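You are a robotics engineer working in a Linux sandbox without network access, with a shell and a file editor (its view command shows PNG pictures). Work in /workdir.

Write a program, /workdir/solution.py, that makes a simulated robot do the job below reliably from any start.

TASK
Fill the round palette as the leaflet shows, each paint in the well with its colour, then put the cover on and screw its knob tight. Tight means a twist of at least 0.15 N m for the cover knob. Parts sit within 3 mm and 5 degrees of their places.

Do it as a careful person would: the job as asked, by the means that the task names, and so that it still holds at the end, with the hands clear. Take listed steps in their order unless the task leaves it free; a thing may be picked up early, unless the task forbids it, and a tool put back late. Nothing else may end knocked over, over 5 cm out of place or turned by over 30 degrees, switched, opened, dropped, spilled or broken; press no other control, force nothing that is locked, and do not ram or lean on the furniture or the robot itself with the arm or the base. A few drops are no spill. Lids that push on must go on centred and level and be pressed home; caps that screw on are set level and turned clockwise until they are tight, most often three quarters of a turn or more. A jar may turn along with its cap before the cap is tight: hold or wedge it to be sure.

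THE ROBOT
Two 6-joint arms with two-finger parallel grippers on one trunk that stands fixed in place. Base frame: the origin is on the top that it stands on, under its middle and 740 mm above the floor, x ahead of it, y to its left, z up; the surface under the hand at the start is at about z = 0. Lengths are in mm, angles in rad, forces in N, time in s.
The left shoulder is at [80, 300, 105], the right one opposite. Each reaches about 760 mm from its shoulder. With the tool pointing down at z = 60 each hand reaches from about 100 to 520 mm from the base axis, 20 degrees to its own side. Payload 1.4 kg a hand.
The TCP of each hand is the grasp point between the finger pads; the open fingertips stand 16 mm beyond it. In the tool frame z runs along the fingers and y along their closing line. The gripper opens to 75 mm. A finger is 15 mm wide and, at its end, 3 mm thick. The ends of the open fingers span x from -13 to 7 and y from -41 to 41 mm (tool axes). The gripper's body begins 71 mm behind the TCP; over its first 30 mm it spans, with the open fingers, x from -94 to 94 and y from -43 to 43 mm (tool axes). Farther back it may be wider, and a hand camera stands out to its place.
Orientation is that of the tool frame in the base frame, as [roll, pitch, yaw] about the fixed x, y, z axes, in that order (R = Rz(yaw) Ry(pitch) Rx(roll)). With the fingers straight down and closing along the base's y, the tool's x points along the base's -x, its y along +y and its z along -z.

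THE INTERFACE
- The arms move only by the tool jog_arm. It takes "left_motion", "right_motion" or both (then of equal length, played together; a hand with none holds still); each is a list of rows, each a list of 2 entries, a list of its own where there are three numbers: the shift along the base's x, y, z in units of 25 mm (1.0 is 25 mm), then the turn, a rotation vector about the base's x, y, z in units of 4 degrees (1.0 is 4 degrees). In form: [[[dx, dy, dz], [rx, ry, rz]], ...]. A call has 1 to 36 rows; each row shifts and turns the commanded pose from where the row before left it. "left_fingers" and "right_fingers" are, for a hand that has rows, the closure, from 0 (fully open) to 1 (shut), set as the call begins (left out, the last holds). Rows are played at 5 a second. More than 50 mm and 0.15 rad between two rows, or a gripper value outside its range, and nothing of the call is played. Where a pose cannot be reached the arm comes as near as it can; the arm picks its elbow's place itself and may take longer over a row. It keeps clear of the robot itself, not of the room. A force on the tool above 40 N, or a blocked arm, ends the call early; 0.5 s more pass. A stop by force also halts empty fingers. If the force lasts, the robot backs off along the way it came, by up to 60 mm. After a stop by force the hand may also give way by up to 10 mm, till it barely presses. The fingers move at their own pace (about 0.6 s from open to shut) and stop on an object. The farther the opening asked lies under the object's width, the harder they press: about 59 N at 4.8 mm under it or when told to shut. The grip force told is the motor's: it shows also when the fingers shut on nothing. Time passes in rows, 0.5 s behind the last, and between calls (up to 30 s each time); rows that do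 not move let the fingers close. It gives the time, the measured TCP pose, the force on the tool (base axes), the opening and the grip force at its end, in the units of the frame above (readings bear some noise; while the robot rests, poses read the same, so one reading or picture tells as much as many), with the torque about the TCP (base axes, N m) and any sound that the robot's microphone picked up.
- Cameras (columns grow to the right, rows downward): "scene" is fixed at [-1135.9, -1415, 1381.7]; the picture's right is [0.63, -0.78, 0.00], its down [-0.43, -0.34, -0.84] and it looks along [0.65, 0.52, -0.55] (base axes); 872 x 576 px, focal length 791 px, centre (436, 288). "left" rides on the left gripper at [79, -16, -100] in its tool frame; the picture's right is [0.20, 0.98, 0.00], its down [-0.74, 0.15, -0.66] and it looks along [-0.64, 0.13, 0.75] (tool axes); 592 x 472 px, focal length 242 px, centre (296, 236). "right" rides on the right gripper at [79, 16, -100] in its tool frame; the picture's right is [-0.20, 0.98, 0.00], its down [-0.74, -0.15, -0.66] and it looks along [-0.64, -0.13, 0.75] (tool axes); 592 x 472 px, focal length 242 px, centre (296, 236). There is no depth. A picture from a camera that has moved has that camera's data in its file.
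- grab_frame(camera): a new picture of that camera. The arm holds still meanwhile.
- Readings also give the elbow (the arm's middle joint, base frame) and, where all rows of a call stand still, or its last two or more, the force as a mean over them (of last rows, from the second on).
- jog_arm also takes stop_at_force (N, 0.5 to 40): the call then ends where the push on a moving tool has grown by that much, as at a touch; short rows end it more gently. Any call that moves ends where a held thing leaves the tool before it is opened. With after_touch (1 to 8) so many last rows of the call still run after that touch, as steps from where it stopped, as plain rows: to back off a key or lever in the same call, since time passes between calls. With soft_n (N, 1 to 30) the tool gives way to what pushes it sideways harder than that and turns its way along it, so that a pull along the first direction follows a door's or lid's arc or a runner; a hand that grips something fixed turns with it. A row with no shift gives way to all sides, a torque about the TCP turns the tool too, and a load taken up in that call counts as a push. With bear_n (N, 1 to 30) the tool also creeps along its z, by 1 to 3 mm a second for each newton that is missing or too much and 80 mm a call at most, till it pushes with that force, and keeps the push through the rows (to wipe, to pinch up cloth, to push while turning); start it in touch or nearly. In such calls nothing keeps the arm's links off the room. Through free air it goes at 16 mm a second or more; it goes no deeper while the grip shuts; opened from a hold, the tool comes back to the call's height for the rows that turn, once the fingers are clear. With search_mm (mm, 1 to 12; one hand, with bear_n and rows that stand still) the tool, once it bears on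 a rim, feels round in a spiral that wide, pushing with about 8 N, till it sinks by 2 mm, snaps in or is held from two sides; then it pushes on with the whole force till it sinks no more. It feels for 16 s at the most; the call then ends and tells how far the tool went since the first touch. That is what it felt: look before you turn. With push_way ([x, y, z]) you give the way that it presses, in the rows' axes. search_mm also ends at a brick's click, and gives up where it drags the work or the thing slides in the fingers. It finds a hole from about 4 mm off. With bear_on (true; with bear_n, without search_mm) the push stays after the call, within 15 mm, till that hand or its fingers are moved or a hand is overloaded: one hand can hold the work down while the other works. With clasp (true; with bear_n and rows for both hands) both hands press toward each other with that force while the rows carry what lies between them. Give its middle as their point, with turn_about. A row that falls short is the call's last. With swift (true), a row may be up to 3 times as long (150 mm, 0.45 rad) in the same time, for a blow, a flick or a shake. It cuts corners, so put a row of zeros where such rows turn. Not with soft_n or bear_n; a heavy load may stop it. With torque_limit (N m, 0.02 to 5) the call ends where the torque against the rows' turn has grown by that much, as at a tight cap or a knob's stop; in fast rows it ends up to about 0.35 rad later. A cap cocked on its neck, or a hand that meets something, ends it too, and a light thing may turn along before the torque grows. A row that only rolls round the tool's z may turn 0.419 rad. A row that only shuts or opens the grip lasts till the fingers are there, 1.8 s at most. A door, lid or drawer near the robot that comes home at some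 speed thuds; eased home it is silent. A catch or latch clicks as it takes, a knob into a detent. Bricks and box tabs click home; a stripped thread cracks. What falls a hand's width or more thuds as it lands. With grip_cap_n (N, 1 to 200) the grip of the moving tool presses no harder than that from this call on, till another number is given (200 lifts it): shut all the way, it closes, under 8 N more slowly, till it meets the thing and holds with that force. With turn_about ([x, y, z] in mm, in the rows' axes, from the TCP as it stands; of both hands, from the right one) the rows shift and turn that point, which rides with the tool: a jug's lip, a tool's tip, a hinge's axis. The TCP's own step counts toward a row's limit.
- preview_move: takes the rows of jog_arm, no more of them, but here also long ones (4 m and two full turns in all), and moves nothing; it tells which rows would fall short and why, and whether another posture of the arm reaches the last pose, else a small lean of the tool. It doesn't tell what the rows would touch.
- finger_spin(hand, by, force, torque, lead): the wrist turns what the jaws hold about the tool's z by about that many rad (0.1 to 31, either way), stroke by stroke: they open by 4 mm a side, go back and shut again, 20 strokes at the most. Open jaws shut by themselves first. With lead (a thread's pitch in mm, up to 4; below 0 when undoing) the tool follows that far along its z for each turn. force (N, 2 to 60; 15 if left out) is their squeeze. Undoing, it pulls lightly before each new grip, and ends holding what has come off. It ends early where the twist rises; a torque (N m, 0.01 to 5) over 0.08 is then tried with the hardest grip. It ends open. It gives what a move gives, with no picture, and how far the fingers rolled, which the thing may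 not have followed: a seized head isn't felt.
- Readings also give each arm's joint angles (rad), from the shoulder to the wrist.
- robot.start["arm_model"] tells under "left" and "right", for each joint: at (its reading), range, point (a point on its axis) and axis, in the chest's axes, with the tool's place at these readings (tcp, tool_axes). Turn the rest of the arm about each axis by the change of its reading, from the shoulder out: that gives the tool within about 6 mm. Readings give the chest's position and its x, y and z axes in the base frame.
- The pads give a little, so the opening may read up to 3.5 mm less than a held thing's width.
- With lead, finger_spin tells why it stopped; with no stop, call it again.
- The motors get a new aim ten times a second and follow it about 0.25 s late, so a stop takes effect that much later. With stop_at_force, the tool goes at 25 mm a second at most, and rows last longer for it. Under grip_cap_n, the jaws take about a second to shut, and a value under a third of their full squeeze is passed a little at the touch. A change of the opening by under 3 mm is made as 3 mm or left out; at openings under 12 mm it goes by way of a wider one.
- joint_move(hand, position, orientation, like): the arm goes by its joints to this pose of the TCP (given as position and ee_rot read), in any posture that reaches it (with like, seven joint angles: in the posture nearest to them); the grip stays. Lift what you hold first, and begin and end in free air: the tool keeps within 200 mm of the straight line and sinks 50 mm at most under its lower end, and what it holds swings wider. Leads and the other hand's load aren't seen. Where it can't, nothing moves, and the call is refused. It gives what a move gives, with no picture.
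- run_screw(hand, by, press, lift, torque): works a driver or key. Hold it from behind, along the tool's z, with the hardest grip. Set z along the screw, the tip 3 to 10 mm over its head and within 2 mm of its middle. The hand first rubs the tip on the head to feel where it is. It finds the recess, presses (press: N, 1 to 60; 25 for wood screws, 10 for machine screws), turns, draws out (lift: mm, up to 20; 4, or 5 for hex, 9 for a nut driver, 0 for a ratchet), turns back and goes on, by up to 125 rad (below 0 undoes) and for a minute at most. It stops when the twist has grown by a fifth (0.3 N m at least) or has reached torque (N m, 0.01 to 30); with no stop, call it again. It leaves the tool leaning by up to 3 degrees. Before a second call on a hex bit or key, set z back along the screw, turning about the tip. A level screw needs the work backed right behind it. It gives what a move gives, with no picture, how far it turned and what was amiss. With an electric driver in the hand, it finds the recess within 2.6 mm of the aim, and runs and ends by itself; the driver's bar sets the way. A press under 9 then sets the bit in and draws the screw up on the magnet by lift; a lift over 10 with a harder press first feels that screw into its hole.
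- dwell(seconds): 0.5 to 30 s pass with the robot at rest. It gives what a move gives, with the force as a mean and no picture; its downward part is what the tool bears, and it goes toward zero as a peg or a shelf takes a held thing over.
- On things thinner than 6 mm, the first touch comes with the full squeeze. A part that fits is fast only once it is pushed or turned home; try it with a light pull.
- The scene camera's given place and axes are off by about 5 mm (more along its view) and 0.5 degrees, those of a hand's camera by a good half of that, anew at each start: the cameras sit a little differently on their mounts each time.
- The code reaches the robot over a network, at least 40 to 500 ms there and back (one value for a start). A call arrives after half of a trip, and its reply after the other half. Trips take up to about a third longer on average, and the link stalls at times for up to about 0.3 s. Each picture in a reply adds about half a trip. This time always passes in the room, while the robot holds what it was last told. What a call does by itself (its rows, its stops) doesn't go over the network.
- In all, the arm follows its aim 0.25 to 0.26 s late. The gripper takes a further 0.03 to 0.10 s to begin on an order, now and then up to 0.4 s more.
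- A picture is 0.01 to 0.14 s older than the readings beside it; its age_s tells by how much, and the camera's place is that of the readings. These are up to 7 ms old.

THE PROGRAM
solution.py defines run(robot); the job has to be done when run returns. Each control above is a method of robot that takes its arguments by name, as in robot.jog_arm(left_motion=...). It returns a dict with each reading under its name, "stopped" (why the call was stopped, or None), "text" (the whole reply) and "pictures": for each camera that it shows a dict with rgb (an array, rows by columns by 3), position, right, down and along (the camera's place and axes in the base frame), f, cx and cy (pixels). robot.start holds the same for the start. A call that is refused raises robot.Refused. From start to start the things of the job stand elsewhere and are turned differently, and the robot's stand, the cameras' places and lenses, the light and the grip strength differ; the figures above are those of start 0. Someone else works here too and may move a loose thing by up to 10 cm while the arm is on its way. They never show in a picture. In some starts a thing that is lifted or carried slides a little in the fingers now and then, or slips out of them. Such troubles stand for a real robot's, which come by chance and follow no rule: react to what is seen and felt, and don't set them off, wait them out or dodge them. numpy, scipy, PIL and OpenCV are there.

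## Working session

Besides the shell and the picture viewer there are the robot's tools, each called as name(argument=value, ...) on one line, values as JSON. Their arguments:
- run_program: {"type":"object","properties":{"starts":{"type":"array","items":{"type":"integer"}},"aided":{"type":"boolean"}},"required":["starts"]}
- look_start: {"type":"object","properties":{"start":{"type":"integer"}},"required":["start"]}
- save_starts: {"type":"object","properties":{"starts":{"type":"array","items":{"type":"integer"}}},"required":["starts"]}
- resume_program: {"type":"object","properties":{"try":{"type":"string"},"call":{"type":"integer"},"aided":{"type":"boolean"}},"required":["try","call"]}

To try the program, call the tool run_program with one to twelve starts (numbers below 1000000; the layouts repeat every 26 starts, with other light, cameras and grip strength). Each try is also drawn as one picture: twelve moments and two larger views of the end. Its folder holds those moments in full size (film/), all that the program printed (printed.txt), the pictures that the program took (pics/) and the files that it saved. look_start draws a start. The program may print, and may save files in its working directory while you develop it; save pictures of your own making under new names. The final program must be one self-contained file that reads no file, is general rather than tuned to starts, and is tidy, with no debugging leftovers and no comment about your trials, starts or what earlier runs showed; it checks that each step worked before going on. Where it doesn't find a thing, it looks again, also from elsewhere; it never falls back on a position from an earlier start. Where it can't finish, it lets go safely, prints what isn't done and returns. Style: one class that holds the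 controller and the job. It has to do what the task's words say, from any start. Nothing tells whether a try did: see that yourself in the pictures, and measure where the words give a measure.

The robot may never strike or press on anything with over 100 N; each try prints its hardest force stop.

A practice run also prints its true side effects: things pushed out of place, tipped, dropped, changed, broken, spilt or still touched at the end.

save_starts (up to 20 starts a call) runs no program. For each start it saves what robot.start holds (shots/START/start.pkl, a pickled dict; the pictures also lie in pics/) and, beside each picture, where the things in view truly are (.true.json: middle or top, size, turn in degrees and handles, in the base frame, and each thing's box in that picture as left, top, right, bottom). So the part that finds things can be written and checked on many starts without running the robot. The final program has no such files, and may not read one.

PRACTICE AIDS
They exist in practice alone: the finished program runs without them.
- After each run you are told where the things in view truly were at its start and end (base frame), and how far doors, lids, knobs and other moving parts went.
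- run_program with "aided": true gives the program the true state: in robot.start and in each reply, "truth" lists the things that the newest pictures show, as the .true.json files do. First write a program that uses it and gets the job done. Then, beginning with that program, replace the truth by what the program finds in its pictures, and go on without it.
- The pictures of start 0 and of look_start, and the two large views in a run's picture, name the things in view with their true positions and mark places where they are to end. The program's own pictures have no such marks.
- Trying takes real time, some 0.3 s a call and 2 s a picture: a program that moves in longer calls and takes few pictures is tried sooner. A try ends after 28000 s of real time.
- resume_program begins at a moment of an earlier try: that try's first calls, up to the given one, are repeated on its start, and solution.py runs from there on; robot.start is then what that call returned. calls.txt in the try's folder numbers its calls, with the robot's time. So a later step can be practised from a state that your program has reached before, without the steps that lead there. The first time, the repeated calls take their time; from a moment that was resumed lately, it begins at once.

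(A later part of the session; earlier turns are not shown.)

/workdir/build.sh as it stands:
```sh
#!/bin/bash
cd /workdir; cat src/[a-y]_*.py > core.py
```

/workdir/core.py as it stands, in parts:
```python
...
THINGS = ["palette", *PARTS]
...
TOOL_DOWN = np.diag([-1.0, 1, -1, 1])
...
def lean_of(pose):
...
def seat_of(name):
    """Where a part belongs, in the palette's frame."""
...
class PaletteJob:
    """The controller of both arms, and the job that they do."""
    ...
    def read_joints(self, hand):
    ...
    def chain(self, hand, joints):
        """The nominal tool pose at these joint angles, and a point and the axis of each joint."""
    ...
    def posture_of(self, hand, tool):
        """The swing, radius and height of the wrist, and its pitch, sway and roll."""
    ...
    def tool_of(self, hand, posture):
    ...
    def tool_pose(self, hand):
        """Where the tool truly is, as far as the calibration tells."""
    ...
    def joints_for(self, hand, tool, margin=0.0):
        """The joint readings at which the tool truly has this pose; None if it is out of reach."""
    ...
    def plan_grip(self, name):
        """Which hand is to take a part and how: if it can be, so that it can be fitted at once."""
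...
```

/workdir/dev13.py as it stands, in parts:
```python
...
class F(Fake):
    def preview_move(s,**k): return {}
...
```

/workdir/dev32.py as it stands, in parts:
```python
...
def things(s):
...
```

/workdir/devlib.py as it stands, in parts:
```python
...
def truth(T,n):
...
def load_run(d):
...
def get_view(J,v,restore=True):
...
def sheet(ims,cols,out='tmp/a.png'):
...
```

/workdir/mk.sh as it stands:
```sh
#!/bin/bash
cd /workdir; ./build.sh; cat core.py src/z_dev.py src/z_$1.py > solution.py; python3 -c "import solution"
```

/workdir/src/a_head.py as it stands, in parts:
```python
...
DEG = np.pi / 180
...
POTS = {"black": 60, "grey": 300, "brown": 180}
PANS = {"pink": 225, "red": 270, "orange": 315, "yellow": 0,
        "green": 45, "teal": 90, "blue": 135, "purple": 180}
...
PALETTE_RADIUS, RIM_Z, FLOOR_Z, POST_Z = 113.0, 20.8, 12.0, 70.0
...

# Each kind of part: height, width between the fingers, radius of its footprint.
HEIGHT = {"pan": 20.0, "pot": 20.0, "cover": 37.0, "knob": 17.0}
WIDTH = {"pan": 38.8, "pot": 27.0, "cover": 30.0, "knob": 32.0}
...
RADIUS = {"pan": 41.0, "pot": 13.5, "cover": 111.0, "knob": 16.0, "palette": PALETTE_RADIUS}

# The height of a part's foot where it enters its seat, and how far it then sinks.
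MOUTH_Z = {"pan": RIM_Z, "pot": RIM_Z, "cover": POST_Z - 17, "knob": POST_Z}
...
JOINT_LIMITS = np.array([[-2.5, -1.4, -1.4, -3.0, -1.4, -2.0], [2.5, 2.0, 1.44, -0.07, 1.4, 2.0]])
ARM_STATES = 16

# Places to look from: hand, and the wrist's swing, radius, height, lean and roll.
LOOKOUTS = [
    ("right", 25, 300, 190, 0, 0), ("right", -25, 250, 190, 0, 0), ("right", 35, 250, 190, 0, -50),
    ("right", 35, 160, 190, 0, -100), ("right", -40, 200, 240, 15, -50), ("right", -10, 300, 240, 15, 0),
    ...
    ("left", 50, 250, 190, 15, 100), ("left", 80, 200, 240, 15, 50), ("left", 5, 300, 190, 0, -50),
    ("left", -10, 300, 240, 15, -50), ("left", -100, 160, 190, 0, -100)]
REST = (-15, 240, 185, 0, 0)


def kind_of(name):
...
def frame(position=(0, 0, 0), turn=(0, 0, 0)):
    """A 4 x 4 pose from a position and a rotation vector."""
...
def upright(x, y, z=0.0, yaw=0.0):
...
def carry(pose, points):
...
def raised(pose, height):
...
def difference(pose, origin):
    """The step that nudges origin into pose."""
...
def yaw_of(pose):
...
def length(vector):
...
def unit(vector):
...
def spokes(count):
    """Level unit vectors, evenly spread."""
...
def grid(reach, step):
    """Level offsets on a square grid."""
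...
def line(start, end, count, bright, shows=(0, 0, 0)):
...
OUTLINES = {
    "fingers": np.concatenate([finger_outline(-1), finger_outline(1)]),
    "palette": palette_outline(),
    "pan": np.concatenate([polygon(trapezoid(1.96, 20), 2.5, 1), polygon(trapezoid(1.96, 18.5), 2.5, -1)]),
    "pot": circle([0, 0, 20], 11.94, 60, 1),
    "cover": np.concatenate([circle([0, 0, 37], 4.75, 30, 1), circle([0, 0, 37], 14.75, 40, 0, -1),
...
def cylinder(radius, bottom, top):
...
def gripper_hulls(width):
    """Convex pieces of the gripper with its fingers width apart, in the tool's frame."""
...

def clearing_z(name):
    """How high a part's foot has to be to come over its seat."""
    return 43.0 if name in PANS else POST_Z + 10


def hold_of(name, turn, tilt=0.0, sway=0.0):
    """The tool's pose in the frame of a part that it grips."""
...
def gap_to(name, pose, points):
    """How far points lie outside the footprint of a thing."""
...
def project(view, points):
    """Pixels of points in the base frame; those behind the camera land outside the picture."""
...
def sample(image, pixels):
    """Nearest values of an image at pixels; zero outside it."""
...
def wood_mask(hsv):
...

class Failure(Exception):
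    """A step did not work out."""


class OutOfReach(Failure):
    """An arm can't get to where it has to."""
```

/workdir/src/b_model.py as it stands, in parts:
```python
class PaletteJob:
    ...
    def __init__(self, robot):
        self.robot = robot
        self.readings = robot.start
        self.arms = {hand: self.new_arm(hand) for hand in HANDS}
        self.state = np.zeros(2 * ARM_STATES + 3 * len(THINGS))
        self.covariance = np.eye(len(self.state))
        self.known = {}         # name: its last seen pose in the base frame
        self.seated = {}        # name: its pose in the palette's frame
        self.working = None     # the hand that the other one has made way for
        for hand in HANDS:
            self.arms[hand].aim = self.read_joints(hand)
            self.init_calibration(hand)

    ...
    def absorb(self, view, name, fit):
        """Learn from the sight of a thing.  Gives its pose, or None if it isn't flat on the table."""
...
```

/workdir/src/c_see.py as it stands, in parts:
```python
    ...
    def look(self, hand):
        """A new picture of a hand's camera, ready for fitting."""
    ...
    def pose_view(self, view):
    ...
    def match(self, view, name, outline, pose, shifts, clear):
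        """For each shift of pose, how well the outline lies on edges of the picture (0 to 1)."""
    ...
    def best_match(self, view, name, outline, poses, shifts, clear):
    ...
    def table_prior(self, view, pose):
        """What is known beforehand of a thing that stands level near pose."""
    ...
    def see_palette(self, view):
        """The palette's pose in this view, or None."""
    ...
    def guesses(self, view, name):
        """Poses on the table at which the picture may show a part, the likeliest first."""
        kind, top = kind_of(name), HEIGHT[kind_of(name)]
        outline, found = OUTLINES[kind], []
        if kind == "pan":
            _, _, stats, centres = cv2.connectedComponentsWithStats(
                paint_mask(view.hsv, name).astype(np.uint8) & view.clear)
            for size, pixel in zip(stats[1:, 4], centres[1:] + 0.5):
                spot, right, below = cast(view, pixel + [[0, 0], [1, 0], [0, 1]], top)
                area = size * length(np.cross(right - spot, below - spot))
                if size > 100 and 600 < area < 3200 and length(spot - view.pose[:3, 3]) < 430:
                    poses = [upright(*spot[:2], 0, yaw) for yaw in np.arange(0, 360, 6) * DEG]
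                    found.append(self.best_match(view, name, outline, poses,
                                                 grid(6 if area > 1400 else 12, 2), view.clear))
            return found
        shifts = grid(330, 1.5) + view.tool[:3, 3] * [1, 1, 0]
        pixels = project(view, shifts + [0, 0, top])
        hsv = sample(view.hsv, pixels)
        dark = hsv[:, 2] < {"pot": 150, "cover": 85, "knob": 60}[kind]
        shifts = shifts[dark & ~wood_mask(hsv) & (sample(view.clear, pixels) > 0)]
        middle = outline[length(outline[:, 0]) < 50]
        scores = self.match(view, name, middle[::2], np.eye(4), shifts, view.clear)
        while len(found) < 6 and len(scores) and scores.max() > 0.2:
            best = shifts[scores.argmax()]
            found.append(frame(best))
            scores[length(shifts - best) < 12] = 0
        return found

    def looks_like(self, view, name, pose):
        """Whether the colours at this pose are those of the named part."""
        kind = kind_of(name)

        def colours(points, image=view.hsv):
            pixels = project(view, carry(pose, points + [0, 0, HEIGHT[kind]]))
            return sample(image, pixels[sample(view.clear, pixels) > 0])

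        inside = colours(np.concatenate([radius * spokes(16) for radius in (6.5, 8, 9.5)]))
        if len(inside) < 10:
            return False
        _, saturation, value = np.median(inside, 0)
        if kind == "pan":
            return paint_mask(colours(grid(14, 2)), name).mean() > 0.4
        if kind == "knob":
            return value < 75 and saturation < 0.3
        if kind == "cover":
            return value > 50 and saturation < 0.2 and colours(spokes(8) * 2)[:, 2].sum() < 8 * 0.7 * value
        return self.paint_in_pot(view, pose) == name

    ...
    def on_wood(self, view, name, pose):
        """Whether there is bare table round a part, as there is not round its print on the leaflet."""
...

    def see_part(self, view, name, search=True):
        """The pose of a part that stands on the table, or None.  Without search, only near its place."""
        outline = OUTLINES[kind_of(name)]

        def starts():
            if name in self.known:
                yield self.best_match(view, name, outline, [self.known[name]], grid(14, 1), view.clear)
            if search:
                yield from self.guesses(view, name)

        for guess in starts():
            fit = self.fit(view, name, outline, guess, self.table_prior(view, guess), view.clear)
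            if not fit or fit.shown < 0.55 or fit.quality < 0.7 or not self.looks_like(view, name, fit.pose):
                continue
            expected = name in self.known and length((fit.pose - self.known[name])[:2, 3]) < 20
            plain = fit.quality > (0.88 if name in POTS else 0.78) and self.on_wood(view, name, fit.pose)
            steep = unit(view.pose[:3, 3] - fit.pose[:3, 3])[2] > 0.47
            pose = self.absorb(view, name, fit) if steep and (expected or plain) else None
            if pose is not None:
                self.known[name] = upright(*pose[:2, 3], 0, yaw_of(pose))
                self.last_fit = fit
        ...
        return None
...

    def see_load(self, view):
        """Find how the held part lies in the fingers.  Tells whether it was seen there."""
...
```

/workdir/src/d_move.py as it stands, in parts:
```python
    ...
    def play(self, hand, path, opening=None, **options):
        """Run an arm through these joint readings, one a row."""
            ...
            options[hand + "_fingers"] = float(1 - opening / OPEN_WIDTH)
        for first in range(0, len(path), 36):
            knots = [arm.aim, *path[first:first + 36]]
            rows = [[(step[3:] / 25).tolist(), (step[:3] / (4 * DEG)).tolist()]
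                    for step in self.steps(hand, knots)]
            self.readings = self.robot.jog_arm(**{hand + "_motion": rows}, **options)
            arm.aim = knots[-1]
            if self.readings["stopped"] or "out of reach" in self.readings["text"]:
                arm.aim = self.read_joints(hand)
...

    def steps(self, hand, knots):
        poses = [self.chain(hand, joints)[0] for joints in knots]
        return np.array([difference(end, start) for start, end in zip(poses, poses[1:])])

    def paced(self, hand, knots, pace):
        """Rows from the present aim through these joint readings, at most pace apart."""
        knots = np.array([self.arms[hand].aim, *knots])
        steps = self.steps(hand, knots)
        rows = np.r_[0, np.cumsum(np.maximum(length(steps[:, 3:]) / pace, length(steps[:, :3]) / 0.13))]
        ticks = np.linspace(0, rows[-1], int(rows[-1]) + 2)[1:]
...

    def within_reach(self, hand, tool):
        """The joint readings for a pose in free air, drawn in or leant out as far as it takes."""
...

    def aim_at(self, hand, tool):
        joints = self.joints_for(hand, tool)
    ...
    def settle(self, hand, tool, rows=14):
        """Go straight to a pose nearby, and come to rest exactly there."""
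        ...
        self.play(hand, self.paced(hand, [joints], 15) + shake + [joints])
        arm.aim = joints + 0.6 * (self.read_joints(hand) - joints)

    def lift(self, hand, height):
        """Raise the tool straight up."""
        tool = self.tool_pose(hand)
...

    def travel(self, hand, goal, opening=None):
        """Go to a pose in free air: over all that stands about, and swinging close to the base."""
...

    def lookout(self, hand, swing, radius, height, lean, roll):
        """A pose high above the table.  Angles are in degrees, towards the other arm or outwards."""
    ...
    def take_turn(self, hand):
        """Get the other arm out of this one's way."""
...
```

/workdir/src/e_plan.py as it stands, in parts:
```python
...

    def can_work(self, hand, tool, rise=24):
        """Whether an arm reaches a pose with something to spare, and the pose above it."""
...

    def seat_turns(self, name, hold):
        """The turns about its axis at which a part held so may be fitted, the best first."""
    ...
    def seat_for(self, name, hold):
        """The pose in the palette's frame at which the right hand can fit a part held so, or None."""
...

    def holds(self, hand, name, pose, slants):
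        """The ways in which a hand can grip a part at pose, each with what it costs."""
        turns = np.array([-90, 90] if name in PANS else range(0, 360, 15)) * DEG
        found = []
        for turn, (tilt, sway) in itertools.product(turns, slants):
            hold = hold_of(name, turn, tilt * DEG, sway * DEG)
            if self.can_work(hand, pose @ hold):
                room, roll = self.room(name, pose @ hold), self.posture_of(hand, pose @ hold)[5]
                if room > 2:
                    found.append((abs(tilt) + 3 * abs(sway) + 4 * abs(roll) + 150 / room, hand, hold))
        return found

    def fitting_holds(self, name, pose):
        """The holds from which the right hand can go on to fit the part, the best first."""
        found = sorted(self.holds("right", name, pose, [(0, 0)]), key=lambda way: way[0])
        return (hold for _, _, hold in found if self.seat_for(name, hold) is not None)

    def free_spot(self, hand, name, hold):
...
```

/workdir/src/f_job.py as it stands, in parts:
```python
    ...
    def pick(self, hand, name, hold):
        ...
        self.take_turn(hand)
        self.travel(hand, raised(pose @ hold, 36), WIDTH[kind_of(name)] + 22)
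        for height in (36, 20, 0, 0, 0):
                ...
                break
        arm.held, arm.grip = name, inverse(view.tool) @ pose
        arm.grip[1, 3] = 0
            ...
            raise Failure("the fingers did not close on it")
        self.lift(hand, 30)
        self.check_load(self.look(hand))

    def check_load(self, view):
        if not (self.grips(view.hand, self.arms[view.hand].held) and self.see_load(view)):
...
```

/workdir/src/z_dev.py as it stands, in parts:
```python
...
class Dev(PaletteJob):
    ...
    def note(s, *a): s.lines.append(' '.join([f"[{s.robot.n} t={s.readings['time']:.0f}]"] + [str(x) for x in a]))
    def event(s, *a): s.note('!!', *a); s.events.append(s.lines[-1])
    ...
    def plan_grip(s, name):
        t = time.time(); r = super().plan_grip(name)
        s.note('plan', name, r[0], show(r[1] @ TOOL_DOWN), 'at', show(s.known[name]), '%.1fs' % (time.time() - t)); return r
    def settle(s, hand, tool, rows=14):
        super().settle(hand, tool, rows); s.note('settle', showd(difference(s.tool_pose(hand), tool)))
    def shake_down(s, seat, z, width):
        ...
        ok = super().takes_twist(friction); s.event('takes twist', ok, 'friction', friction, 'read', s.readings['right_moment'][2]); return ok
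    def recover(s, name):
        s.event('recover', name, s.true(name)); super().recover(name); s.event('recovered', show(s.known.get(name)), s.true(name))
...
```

View /workdir/tmp/a.png

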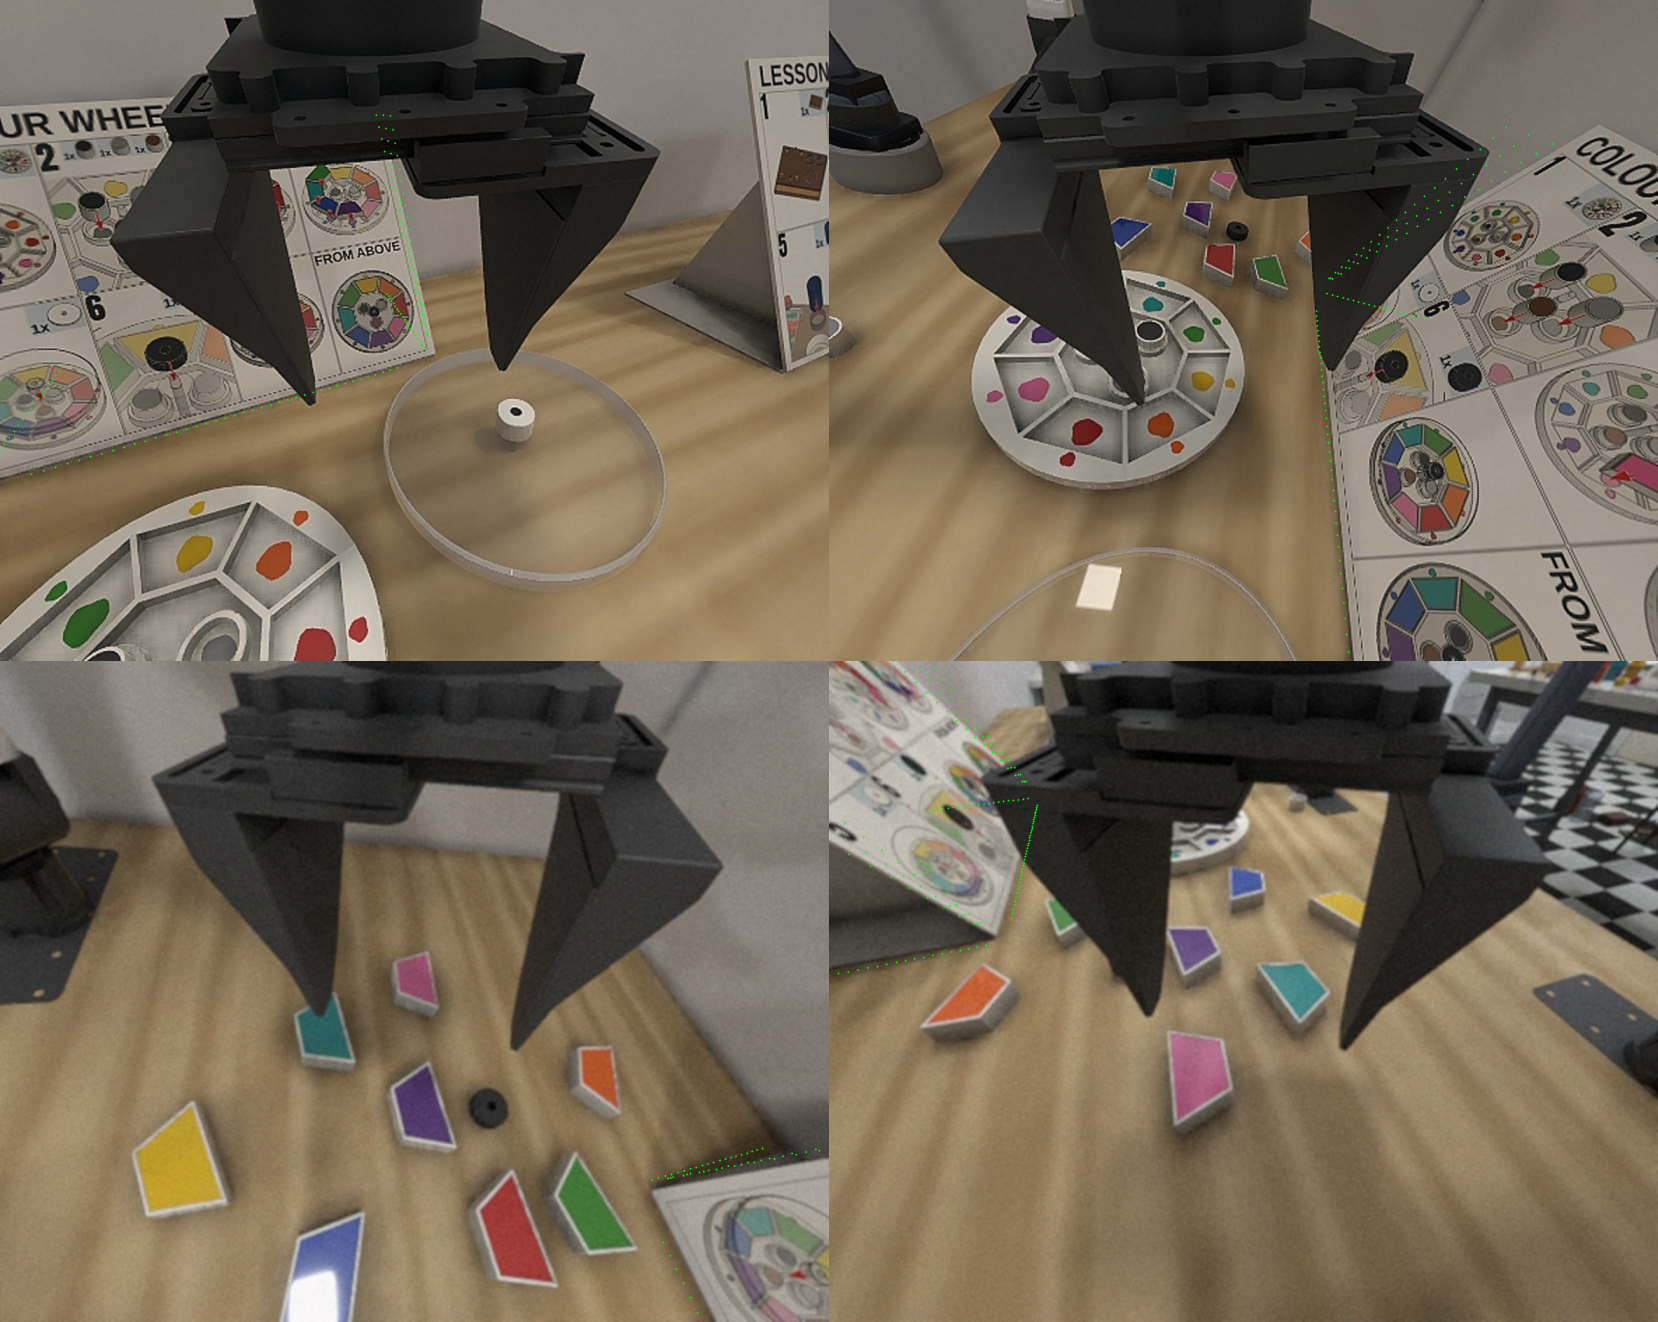

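```bash
cd /workdir && python3 - <<'E'
import re
def sub(f,a,b,cnt=1):
    s=open('src/'+f).read(); assert s.count(a)>=1,(f,a); open('src/'+f,'w').write(s.replace(a,b,cnt))
def cut(f,start,end,new):
    s=open('src/'+f).read(); i=s.index(start); j=s.index(end,i) if end else len(s); open('src/'+f,'w').write(s[:i]+new+s[j:])

sub('a_head.py','''    ("left", -10, 300, 240, 15, -50), ("left", -100, 160, 190, 0, -100)]
REST = (-15, 240, 185, 0, 0)
''','''    ("left", 35, 160, 190, 0, -100)]
REST = (-8, 240, 185, 0, 0)
''')
sub('a_head.py','''ARM_STATES = 16
''','''ARM_STATES = 16

# Balls that fill the right hand and its camera's line of sight: place in the tool's frame, radius.
HAND_BALLS = np.array([[70, 12, -93, 26], [-65, 0, -72, 48], [-20, 0, -60, 46], [40, 8, -35, 12]])
''')
sub('a_head.py','''# Each kind of part:''','''# The leaflet stands against the back wall and leans back from its front edge.
LEAFLET_WIDTH, LEAFLET_DEPTH, LEAFLET_LEAN = 420.0, 193.0, 35 * DEG

# Each kind of part:''')
sub('a_head.py','''def clearing_z(name):''','''def gripper_points(width):
    """Points all over the gripper and its camera, in the tool's frame."""
    hulls = gripper_hulls(width)
    return np.concatenate([(hull[:, None] + hull)[np.triu_indices(len(hull))] / 2 for hull in hulls]
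                          + [cylinder(34, -130, -90) + [75, 0, 0]])


def clearing_z(name):''')
sub('a_head.py','''class Failure(Exception):''','''TABLE = (grid(500, 5) + [300, -100, 0]).reshape(201, 201, 3)


class Failure(Exception):''')

sub('b_model.py','''        self.working = None ''','''        self.bare = np.zeros(TABLE.shape[:2], np.float32)   # over TABLE: above 0 wood, below 0 hidden
        self.leaflet = None     # the middle of its front edge
        self.tried = []         # the tool poses of grips that came to nothing
        self.working = None ''')

cut('c_see.py','''        shifts = grid(330, 1.5) + view''','''    def looks_like''','''        shifts = grid(330, 1) + view.tool[:3, 3] * [1, 1, 0]
        pixels = project(view, shifts + [0, 0, top])
        hsv, shown = sample(view.hsv, pixels), sample(view.clear, pixels) > 0
        wood = wood_mask(hsv) & shown
        around = cv2.blur(np.float32(wood).reshape(661, 661), (61, 61)).ravel()
        dark = hsv[:, 2] < {"pot": 150, "cover": 85, "knob": 60}[kind]
        shifts = shifts[dark & shown & ~wood & (around > 0.25)]
        middle = outline[length(outline[:, 0]) < 50]
        scores = self.match(view, name, middle[::3], np.eye(4), shifts, view.clear)
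        while len(found) < 8 and len(scores) and scores.max() > 0.2:
            best = shifts[scores.argmax()]
            found.append(frame(best))
            scores[length(shifts - best) < 12] = 0
        return found

''')
cut('c_see.py','''    def see_part(''','''    def see_load''','''    def see_part(self, view, name, search=True, trusted=False):
        """The pose of a part that stands on the table, or None.

        Without search, it is only looked for near its known place; if trusted, it is taken to be
        the same part there even though its colours are lost in the hand's shade."""
        outline = OUTLINES[kind_of(name)]

        def starts():
            if name in self.known:
                yield self.best_match(view, name, outline, [self.known[name]], grid(14, 1), view.clear)
            if search:
                yield from self.guesses(view, name)

        for guess in starts():
            fit = self.fit(view, name, outline, guess, self.table_prior(view, guess), view.clear)
            if not fit or fit.shown < 0.55 or fit.quality < 0.7:
                continue
            off = length((fit.pose - self.known[name])[:2, 3]) if name in self.known else np.inf
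            if not (trusted and off < 8 or self.looks_like(view, name, fit.pose)):
                continue
            plain = fit.quality > (0.88 if name in POTS else 0.78) and self.on_wood(view, name, fit.pose)
            steep = unit(view.pose[:3, 3] - fit.pose[:3, 3])[2] > 0.47
            pose = self.absorb(view, name, fit) if steep and (off < 20 or plain) else None
            if pose is not None:
                self.known[name] = upright(*pose[:2, 3], 0, yaw_of(pose))
                self.last_fit = fit
                return pose
        return None

    def see_leaflet(self, view):
        """Add to the map of the bare table, and place the leaflet in the gap that it leaves there."""
        pixels = project(view, TABLE)
        weights = sample(view.clear, pixels) * unit(view.pose[:3, 3] - TABLE)[..., 2] ** 4
        self.bare += weights * np.where(wood_mask(sample(view.hsv, pixels)), 3, -1)
        x, y = np.abs(np.mgrid[-10:11, -50:51] * 5.0 - [[[22.5]], [[0]]])
        inside = (x < 25) & (y < LEAFLET_WIDTH / 2)
        pattern = np.where(inside, -1.0, x < 50) * np.where(y > LEAFLET_WIDTH / 2 - 40, 3, 1)
        scores = cv2.filter2D(np.tanh(self.bare * 50), -1, pattern, borderType=cv2.BORDER_CONSTANT)
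        scores[TABLE[..., 0] < 300] = 0
        self.leaflet = TABLE.reshape(-1, 3)[scores.argmax()] if scores.max() > 600 else None

    def see_all(self, view, sought=()):
        """Bring the known places up to date, and search the whole picture for the things sought.

        Gives the poses of the loose parts as this view shows them."""
        self.see_palette(view)
        loads = [arm.held for arm in self.arms.values()]
        seen = {name: self.see_part(view, name, name in sought or name in PANS)
                for name in PARTS if name not in self.seated and name not in loads}
        self.see_leaflet(view)
        return seen

''')
E
./build.sh; cat > dev36.py <<'E'
import sys
from devlib import *
from dev32 import things
ims=[]
for d in sys.argv[1:]:
    J,log,views=load_run('runs/'+d); T=things(int(d.split('start')[1])%26)
    Lf=T.get('palette leaflet'); tr=np.array(Lf['centre'][:2])-[96.5,0] if Lf else 0; out=''
    pal=np.array(T['round palette']['centre'][:2])
    for k,(v,nx) in enumerate(zip(views[:60],views[1:])):
        if v['held']: continue
        view=get_view(J,v); J.state=nx['state'].copy(); J.pose_view(view); J.see_leaflet(view)
        if k in (1,3,5,8,12,20,30,40,50,58): out+=f" {v['hand'][0]}{k}:"+('None' if J.leaflet is None else str((J.leaflet[:2]-tr).round()))
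    print(d,out,'palette off',(nx['known']['palette'][:2,3]-pal).round())
    im=cv2.cvtColor((127+127*np.tanh(J.bare*50)).astype(np.uint8),cv2.COLOR_GRAY2BGR)
    if J.leaflet is not None:
        i,j=((J.leaflet[:2]-TABLE[0,0,:2])/5).astype(int); cv2.line(im,(j-42,i),(j+42,i),(0,0,255))
    ims.append(cv2.resize(im[::-1,::-1],None,fx=2,fy=2,interpolation=0))
sheet(ims,4)
E
python3 dev36.py 014_start1 014_start4 014_start8 014_start13 015_start4 015_start5 015_start8 015_start13
```

```text
014_start1  r1:[22.  1.] r3:[22.  6.] r5:[22.  6.] r8:[22.  6.] l12:[22. 16.] r20:[22. 16.] r40:[22. 16.] l58:[22. 16.] palette off [10.  8.]
014_start4  r1:[6. 9.] r3:[ 0. -1.] r5:[ 0. -1.] r8:[ 0. -1.] r12:[ 0. -1.] r20:[ 6. -6.] r30:[ 0. -6.] r40:[ 0. -6.] r50:[ 0. -6.] r58:[ 0. -6.] palette off [-6. -5.]
014_start8  r1:[-2. -5.] r3:[-2. -5.] r5:[-2. -5.] r8:[4. 0.] l12:[ 8. -5.] r20:[ 8. -5.] r30:[ 8. -5.] r50:[ 8. -5.] l58:[ 8. -5.] palette off [-2. -6.]
014_start13  r1:[  6. -17.] r3:[  6. -17.] r5:[  0. -12.] r8:[  0. -12.] r12:[  6. -12.] r20:[  6. -12.] r30:[  0. -12.] r40:[  0. -12.] r50:[  0. -12.] r58:[  0. -12.] palette off [-5. -4.]
015_start4  r1:[  6. -26.] l3:[  6. -16.] r5:[  6. -11.] r8:[  6. -11.] r20:[  6. -11.] r30:[  0. -16.] r40:[  0. -16.] r50:[  0. -16.] r58:[  0. -16.] palette off [-5. -6.]
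015_start5  r1:[ 6. -4.] r3:[ 0. -4.] l5:[0. 1.] r8:[-4.  1.] palette off [-9.  4.]
015_start8  r1:[ 4. -5.] r3:[-2. -5.] l5:[ 8. -5.] l8:[ 8. -5.] r12:[ 8. -5.] l58:[ 8. -5.] palette off [-2. -7.]
015_start13  r1:[  6. -22.] r3:[  6. -22.] r5:[ 0. -7.] l8:[ 6. -7.] r20:[ 6. -7.] l30:[  6. -12.] r40:[  6. -12.] palette off [-5. -6.]
```

View /workdir/tmp/a.png

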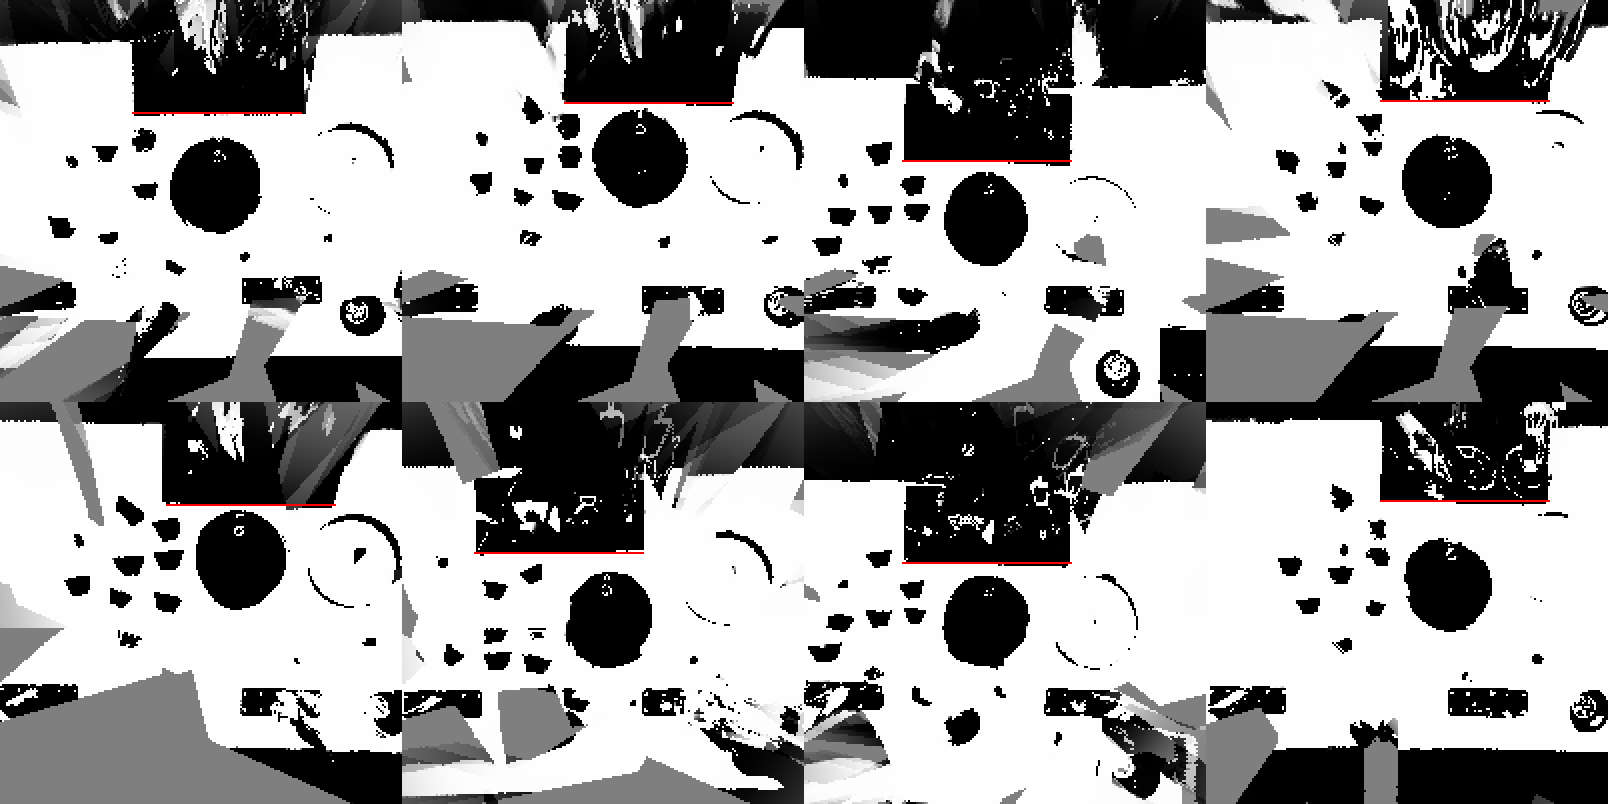

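```bash
cd /workdir && cat > ed.py <<'E'
def sub(f,a,b,cnt=1):
    s=open('src/'+f).read(); assert s.count(a)>=1,(f,a); open('src/'+f,'w').write(s.replace(a,b,cnt))
def cut(f,start,end,new):
    s=open('src/'+f).read(); i=s.index(start); j=s.index(end,i) if end else len(s); open('src/'+f,'w').write(s[:i]+new+s[j:])
E
python3 - <<'E'
from ed import *
sub('c_see.py',"self.leaflet = TABLE.reshape(-1, 3)[scores.argmax()] if scores.max() > 600 else None",
 "self.leaflet = TABLE.reshape(-1, 3)[scores.argmax()] - [8, 0, 0] if scores.max() > 600 else None")
cut('d_move.py','''    def within_reach''','''    def aim_at''','''    def body_gap(self, hand, joints):
        """Roughly, how far the hand stays from its arm's foot and from the pole between the arms."""
        mirror = [1, 1 if hand == "right" else -1, 1]
        balls = carry(self.chain(hand, joints)[0], HAND_BALLS[:, :3] * mirror)
        foot = balls - carry(upright(*self.arms[hand].base, joints[0]), [27, 0, 9])
        foot[:, 2] = foot[:, 2].clip(0)
        return (np.minimum(length(foot), length(balls[:, :2])) - 40 - HAND_BALLS[:, 3]).min()

    def leaflet_gap(self, points):
        """How far points stay from the leaflet and from the wall behind it."""
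        if self.leaflet is None:
            return np.inf
        x, y, z = (points - self.leaflet).T
        face = np.maximum(z * np.sin(LEAFLET_LEAN) - x * np.cos(LEAFLET_LEAN), np.abs(y) - LEAFLET_WIDTH / 2)
        return np.minimum(face, LEAFLET_DEPTH - x).min()

    def within_reach(self, hand, tool, gap=-np.inf):
        """The joint readings for a pose in free air, drawn in or leant out as far as it takes.

        The hand is also moved in or out until it keeps this gap to the robot and the leaflet."""
        posture = self.posture_of(hand, tool)
        for _ in range(150):
            tool = self.tool_of(hand, posture)
            joints = self.joints_for(hand, tool)
            if joints is None:
                posture[5] *= 0.998
                posture -= [0, 2, 0, 0, 0, 0] if posture[1] > 300 else [0, 1, 0, 0.008, 0, 0]
            elif posture[1] < 200 and self.body_gap(hand, joints) < gap:
                posture[1] += 2
            elif posture[1] > 260 and self.leaflet_gap(carry(tool, OPEN_GRIPPER)) < gap:
                posture[1] -= 2
            else:
                return joints
        raise OutOfReach(f"the {hand} arm can't reach where it has to")

''')
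sub('d_move.py','''        arm.aim = joints + 0.6 * (self.read_joints(hand) - joints)
''','''        arm.aim = joints + 0.6 * (self.read_joints(hand) - joints)
        if length((self.tool_pose(hand) - tool)[:3, 3]) > 8:
            raise Failure("something is in the hand's way")
''')
cut('d_move.py','''    def travel(''','''    def lookout''','''    def route(self, hand, goal):
        """Joint readings that lead to a pose in free air, over and round all that stands about."""
        arm = self.arms[hand]
        start, end = self.posture_of(hand, self.tool_pose(hand)), self.posture_of(hand, goal)
        postures = np.linspace(start, end, 41)
        swung = np.abs(postures[:, :1] - [start[0], end[0]])
        inward = postures[:, 0] * (1 if hand == "right" else -1)
        widest = np.interp(inward, np.array([60, 82]) * DEG, [330, 175])
        postures[:, 1] = np.minimum(postures[:, 1], ([start[1], end[1]] - 600 * swung).max(1).clip(widest))
        tools = np.array([self.tool_of(hand, posture) for posture in postures])
        underside = OPEN_GRIPPER
        if arm.held:
            underside = np.vstack([underside, carry(arm.grip, grid(RADIUS[kind_of(arm.held)] * 0.8, 8))])
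        points = np.array([carry(tool, underside) for tool in tools])
        floor = np.full(points.shape[:2], POST_Z + 14)
        if arm.held and "palette" in self.known:
            floor[length(points[..., :2] - self.known["palette"][:2, 3]) > 35] = 48
        way = np.r_[0, np.cumsum(length(np.diff(tools[:, :2, 3], axis=0)) + abs(end[5] - start[5]))]
        ends = np.minimum(way, way[-1] - way)
        heights = tools[:, 2, 3] + (floor - points[..., 2]).max(1)
        heights = (heights - np.abs(way - way[:, None])).max(1)
        heights = np.minimum(heights, np.minimum(tools[0, 2, 3] + 3 * way, tools[-1, 2, 3] + 3 * (way[-1] - way)))
        return [self.within_reach(hand, raised(tool, max(height - tool[2, 3], 0)), min(end - 15, 20))
                for tool, height, end in zip(tools, heights, ends)]

    def travel(self, hand, goal, opening=None):
        """Go to a pose in free air; from where the arm got to if it fell short on the way."""
        pace = 25 if self.arms[hand].held else 35
        with contextlib.suppress(OutOfReach):
            return self.play(hand, self.paced(hand, self.route(hand, goal), pace), opening)
        self.play(hand, self.paced(hand, self.route(hand, goal), pace), opening)

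''')
sub('a_head.py','''def clearing_z(name):''','''OPEN_GRIPPER = gripper_points(60)


def clearing_z(name):''')
cut('e_plan.py','''    def can_work''','''    def seat_turns''','''    def leeway(self, hand, tool, rise=24):
        """How far a hand stays from the robot's body at a pose and above it, if the arm reaches both."""
        gaps = []
        for z in (0, rise):
            joints = self.joints_for(hand, raised(tool, z), 0.03)
            if joints is None:
                return -np.inf
            gaps.append(self.body_gap(hand, joints))
        return min(gaps)

    def can_work(self, hand, tool, rise=24):
        return self.leeway(hand, tool, rise) > 15

    def clear_of_robot(self, hand, tool):
        """Whether the controller lets the arm go to a pose, and some way round it."""
        if self.leeway(hand, tool) > 45:
            return True
        self.take_turn(hand)
        around = [frame(9 * out + [0, 0, z]) @ tool for z in (HOVER, 0) for out in spokes(6)]
        knots = self.route(hand, raised(tool, HOVER))[::2] + [self.within_reach(hand, pose) for pose in around]
        reply = self.robot.preview_move(**{hand + "_motion": self.rows(hand, knots)})
        return f"{hand} hand would fall short" not in reply

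    def room(self, name, tool):
        """How far the open gripper at this pose stays from the things round the named part."""
        points = carry(tool, gripper_points(WIDTH[kind_of(name)] + 22))
        gaps = [25.0, points[:, 2].min() + 10, self.leaflet_gap(points) - 8]
        for other, pose in self.known.items():
            if other != name and other not in self.seated:
                top = {"palette": 32, "cover": 19}.get(other, 20)
                gaps.append(np.hypot(gap_to(other, pose, points).clip(0), (points[:, 2] - top).clip(0)).min())
        return min(gaps)

''')
cut('e_plan.py','''    def holds(''','''    def fitting_holds''','''    def holds(self, hand, name, pose, slants):
        """The ways in which a hand can grip a part at pose, each with what it costs."""
        turns = np.array([-90, 90] if name in PANS else range(0, 360, 15)) * DEG
        found = []
        for turn, (tilt, sway) in itertools.product(turns, slants):
            hold = hold_of(name, turn, tilt * DEG, sway * DEG)
            tool = pose @ hold
            leeway = self.leeway(hand, tool)
            room = self.room(name, tool) if leeway > -12 else 0
            if room > 2:
                cost = abs(tilt) + 3 * abs(sway) + 4 * abs(self.posture_of(hand, tool)[5])
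                cost += 150 / room + 2 * max(30 - leeway, 0)
                misses = sum(length(difference(tool, tried) * [60, 60, 60, 1, 1, 1]) < 25 for tried in self.tried)
                found.append((cost + 100 * misses, hand, hold))
        return found

''')
sub('e_plan.py','''        return (hold for _, _, hold in found if self.seat_for(name, hold) is not None)''',
'''        return (hold for cost, _, hold in found if cost < 100 and self.seat_for(name, hold) is not None)''')
sub('a_head.py','''# The height of a part's foot where''','''HOVER = 36.0

# The height of a part's foot where''')
cut('d_move.py','''        for first in range(0, len(path), 36):''','''            if self.readings["stopped"] or''','''        for first in range(0, len(path), 36):
            knots = path[first:first + 36]
            self.readings = self.robot.jog_arm(**{hand + "_motion": self.rows(hand, knots)}, **options)
            arm.aim = knots[-1]
''')
cut('d_move.py','''    def steps(''','''    def paced''','''    def steps(self, hand, knots):
        """The tool's turns and shifts from the present aim through these joint readings."""
        poses = [self.chain(hand, joints)[0] for joints in (self.arms[hand].aim, *knots)]
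        return np.array([difference(end, start) for start, end in zip(poses, poses[1:])])

    def rows(self, hand, knots):
        return [[(step[3:] / 25).tolist(), (step[:3] / (4 * DEG)).tolist()] for step in self.steps(hand, knots)]

''')
sub('d_move.py','''        knots = np.array([self.arms[hand].aim, *knots])
        steps = self.steps(hand, knots)
''','''        steps, knots = self.steps(hand, knots), np.array([self.arms[hand].aim, *knots])
''')
cut('f_job.py','''        self.travel(hand, raised(pose @ hold, 36)''','''        arm.held, arm.grip = name''','''        self.tried.append(pose @ hold)
        self.travel(hand, raised(pose @ hold, HOVER), WIDTH[kind_of(name)] + 22)
        for height in (HOVER, 20, 0, 0, 0):
            if height < HOVER:
                self.settle(hand, raised(pose @ hold, height), 8 if height else 12)
            view = self.look(hand)
            seen = self.see_all(view, [name])[name] if height == HOVER else self.see_part(view, name, trusted=True)
            if seen is None:
                del self.known[name]
            if seen is None or length((seen - pose)[:2, 3]) > 25:
                return
            pose = upright(*seen[:3, 3], yaw_of(seen if name in PANS else pose))
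            error = difference(view.tool, pose @ hold)
            if height == 0 and length(error[3:5]) < 1.5 and abs(error[5]) < 1.0:
                break
''')
sub('f_job.py','''        self.lift(hand, 30)
        self.check_load(self.look(hand))
''','''        self.lift(hand, 30)
        self.check_load(self.look(hand))
        self.tried.clear()
''')
E
./build.sh; cat dev13.py
```

```text
from devlib import *
import time
d=pickle.load(open('shots/0/start.pkl','rb'))
class F(Fake):
    def preview_move(s,**k): return {}
J=PaletteJob(F(d)); T=json.load(open('shots/0/pics/000_scene.true.json'))['things']
for n in THINGS: J.known[n]=truth(T,n)
for n in PARTS:
    t=time.time(); h,hold,ready=J.plan_grip(n); sp=None if ready else J.free_spot(h,n,hold)
    print(n,h,ready,'%.1f'%(time.time()-t),round(yaw_of(hold@TOOL_DOWN)/DEG),round(lean_of(hold@TOOL_DOWN)/DEG),None if sp is None else (sp[:2,3],round(yaw_of(sp)/DEG)))
    J.seated[n]=seat_of(n)
for lo in [("right", 25, 300, 0),("right",45, 230, 10),("right",-110, 190, 0),("right",60, 330, 0),("left",10, 300, 15),("left",35, 330, 15)]:
    T=J.lookout(*lo); print(T[:3,3],J.joints_for(lo[0],T))
```

```bash
cd /workdir && cat > dev13.py <<'E'
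import sys,time
from devlib import *
from dev32 import things
class F(Fake):
    def preview_move(s,**k): return {}
for s in [int(a) for a in sys.argv[1:]] or range(26):
    J=PaletteJob(F(pickle.load(open(f'shots/{s}/start.pkl','rb')))); T=things(s); J.take_turn=lambda h:None
    for n in THINGS:
        p=truth(T.values(),n)
        if p is not None: J.known[n]=p
    if 'palette leaflet' in T: J.leaflet=np.r_[np.array(T['palette leaflet']['centre'][:2])-[104,0],0]
    out=[]; t=time.time()
    for n in PARTS:
        if n not in J.known: continue
        try:
            h,hold=J.plan_grip(n); tool=J.known[n]@hold; J.route(h,raised(tool,36)); po=J.posture_of(h,tool)/DEG
            lw,rm=J.leeway(h,tool),J.room(n,tool)
            if lw<30 or rm<12 or (lean_of(hold@TOOL_DOWN)>25*DEG): out.append(f"{n}:{h[0]} lw{lw:.0f} room{rm:.0f} p{po[3]:.0f} s{po[4]:.0f} r{po[5]:.0f}")
        except Failure as e: out.append(f'{n} FAIL {e}')
        J.seated[n]=seat_of(n); del J.known[n]
    print(s,'%.0fs'%(time.time()-t),' | '.join(out),flush=True)
E
(python3 dev13.py 0 1 2 3 4 5 6 7 8 9 10 11 12 > tmp/p1.txt &  python3 dev13.py 13 14 15 16 17 18 19 20 21 22 23 24 25 > tmp/p2.txt; wait); cat tmp/p1.txt tmp/p2.txt
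```

```text
0 1s 
1 1s 
2 1s black:r lw17 room20 p0 s-0 r-44
3 1s grey:r lw19 room20 p0 s-0 r-45 | green:l lw327 room6 p-4 s4 r-46
4 1s black:r lw30 room20 p0 s-0 r-37
5 2s grey:r lw27 room20 p0 s-0 r-44 | brown:r lw-1 room20 p0 s-0 r-35 | pink:l lw29 room20 p0 s-0 r54 | green:l lw218 room9 p-7 s-4 r-28 | teal:l lw32 room3 p0 s-0 r-29 | blue:r lw11 room20 p0 s-0 r-10
6 1s 
7 1s black:r lw8 room20 p0 s-0 r-36
8 2s brown:r lw8 room20 p0 s-0 r-40 | red:l lw128 room8 p0 s-0 r-45 | teal:l lw26 room15 p19 s-15 r37 | blue:r lw11 room13 p6 s8 r-16
9 1s grey:r lw13 room20 p0 s-0 r-41
10 1s orange:r lw345 room3 p-3 s17 r58
11 2s red:r lw291 room4 p-0 s10 r52
12 1s orange:l lw336 room11 p-12 s-11 r-43
13 1s grey:r lw-5 room20 p0 s-0 r-27 | red:r lw308 room8 p0 s-0 r51 | orange:l lw409 room11 p-12 s-2 r82 | purple:l lw237 room11 p0 s-0 r-44
14 1s red:r lw289 room6 p0 s-0 r46 | yellow:r lw237 room11 p0 s-0 r41 | green:l lw386 room7 p-6 s-15 r113
15 1s grey:r lw1 room20 p0 s-0 r-29 | brown:r lw11 room20 p0 s-0 r-40 | orange:l lw332 room12 p0 s-0 r109
16 1s black:r lw2 room20 p0 s-0 r-29 | red:r lw227 room4 p0 s-0 r44
17 2s grey:r lw-1 room20 p0 s-0 r-28 | pink:r lw209 room14 p-32 s-4 r-7 | orange:l lw252 room8 p0 s-0 r-65
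18 1s black:r lw15 room20 p0 s-0 r-43 | grey:r lw24 room20 p0 s-0 r-46
19 1s green:r lw368 room3 p-6 s-13 r61
20 1s 
21 1s orange:l lw346 room10 p0 s-0 r-70 | green:r lw349 room8 p-9 s13 r54
22 1s green:r lw340 room9 p-10 s13 r51 | knob:l lw374 room12 p-23 s7 r15
23 1s black:r lw1 room20 p0 s-0 r-29 | red:r lw263 room7 p0 s-0 r56 | orange:r lw360 room6 p-10 s3 r54 | knob:l lw426 room14 p-11 s-30 r111
24 1s green:r lw373 room4 p-6 s15 r-113
25 2s grey:r lw30 room14 p0 s-0 r-13 | red:r lw290 room6 p0 s-0 r46 | teal:l lw25 room20 p0 s-0 r-17
```

```bash
cd /workdir && python3 - <<'E'
from ed import *
sub('a_head.py','HOVER = 36.0\n','''# How high the hand waits above a grip, and how much wider than the part it opens.
HOVER, SLACK = 36.0, 17.0
''')
sub('e_plan.py','WIDTH[kind_of(name)] + 22','WIDTH[kind_of(name)] + SLACK')
sub('f_job.py','WIDTH[kind_of(name)] + 22','WIDTH[kind_of(name)] + SLACK')
sub('z_dev.py','''        super().settle(hand, tool, rows); s.note(''','''        try: super().settle(hand, tool, rows)
        finally: s.note(''')
sub('z_dev.py','''    def recover(s, name):''','''    def play(s, hand, path, opening=None, **o):
        try: super().play(hand, path, opening, **o)
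        except Failure as e:
            if 'torque_limit' not in o: s.event('play', hand, str(e)[:150], s.readings[hand + '_position'], s.readings[hand + '_grip_width'])
            raise
    def survey(s, wanted):
        if any(n not in s.known for n in wanted): s.note('survey', [n for n in wanted if n not in s.known])
        super().survey(wanted)
    def recover(s, name):''')
sub('z_dev.py',"'%.1fs' % (time.time() - t))","'%.1fs' % (time.time() - t), 'lw %.0f room %.0f' % (s.leeway(r[0], s.known[name] @ r[1]), s.room(name, s.known[name] @ r[1])))")
E
./mk.sh full
```

```text
(no output)
```

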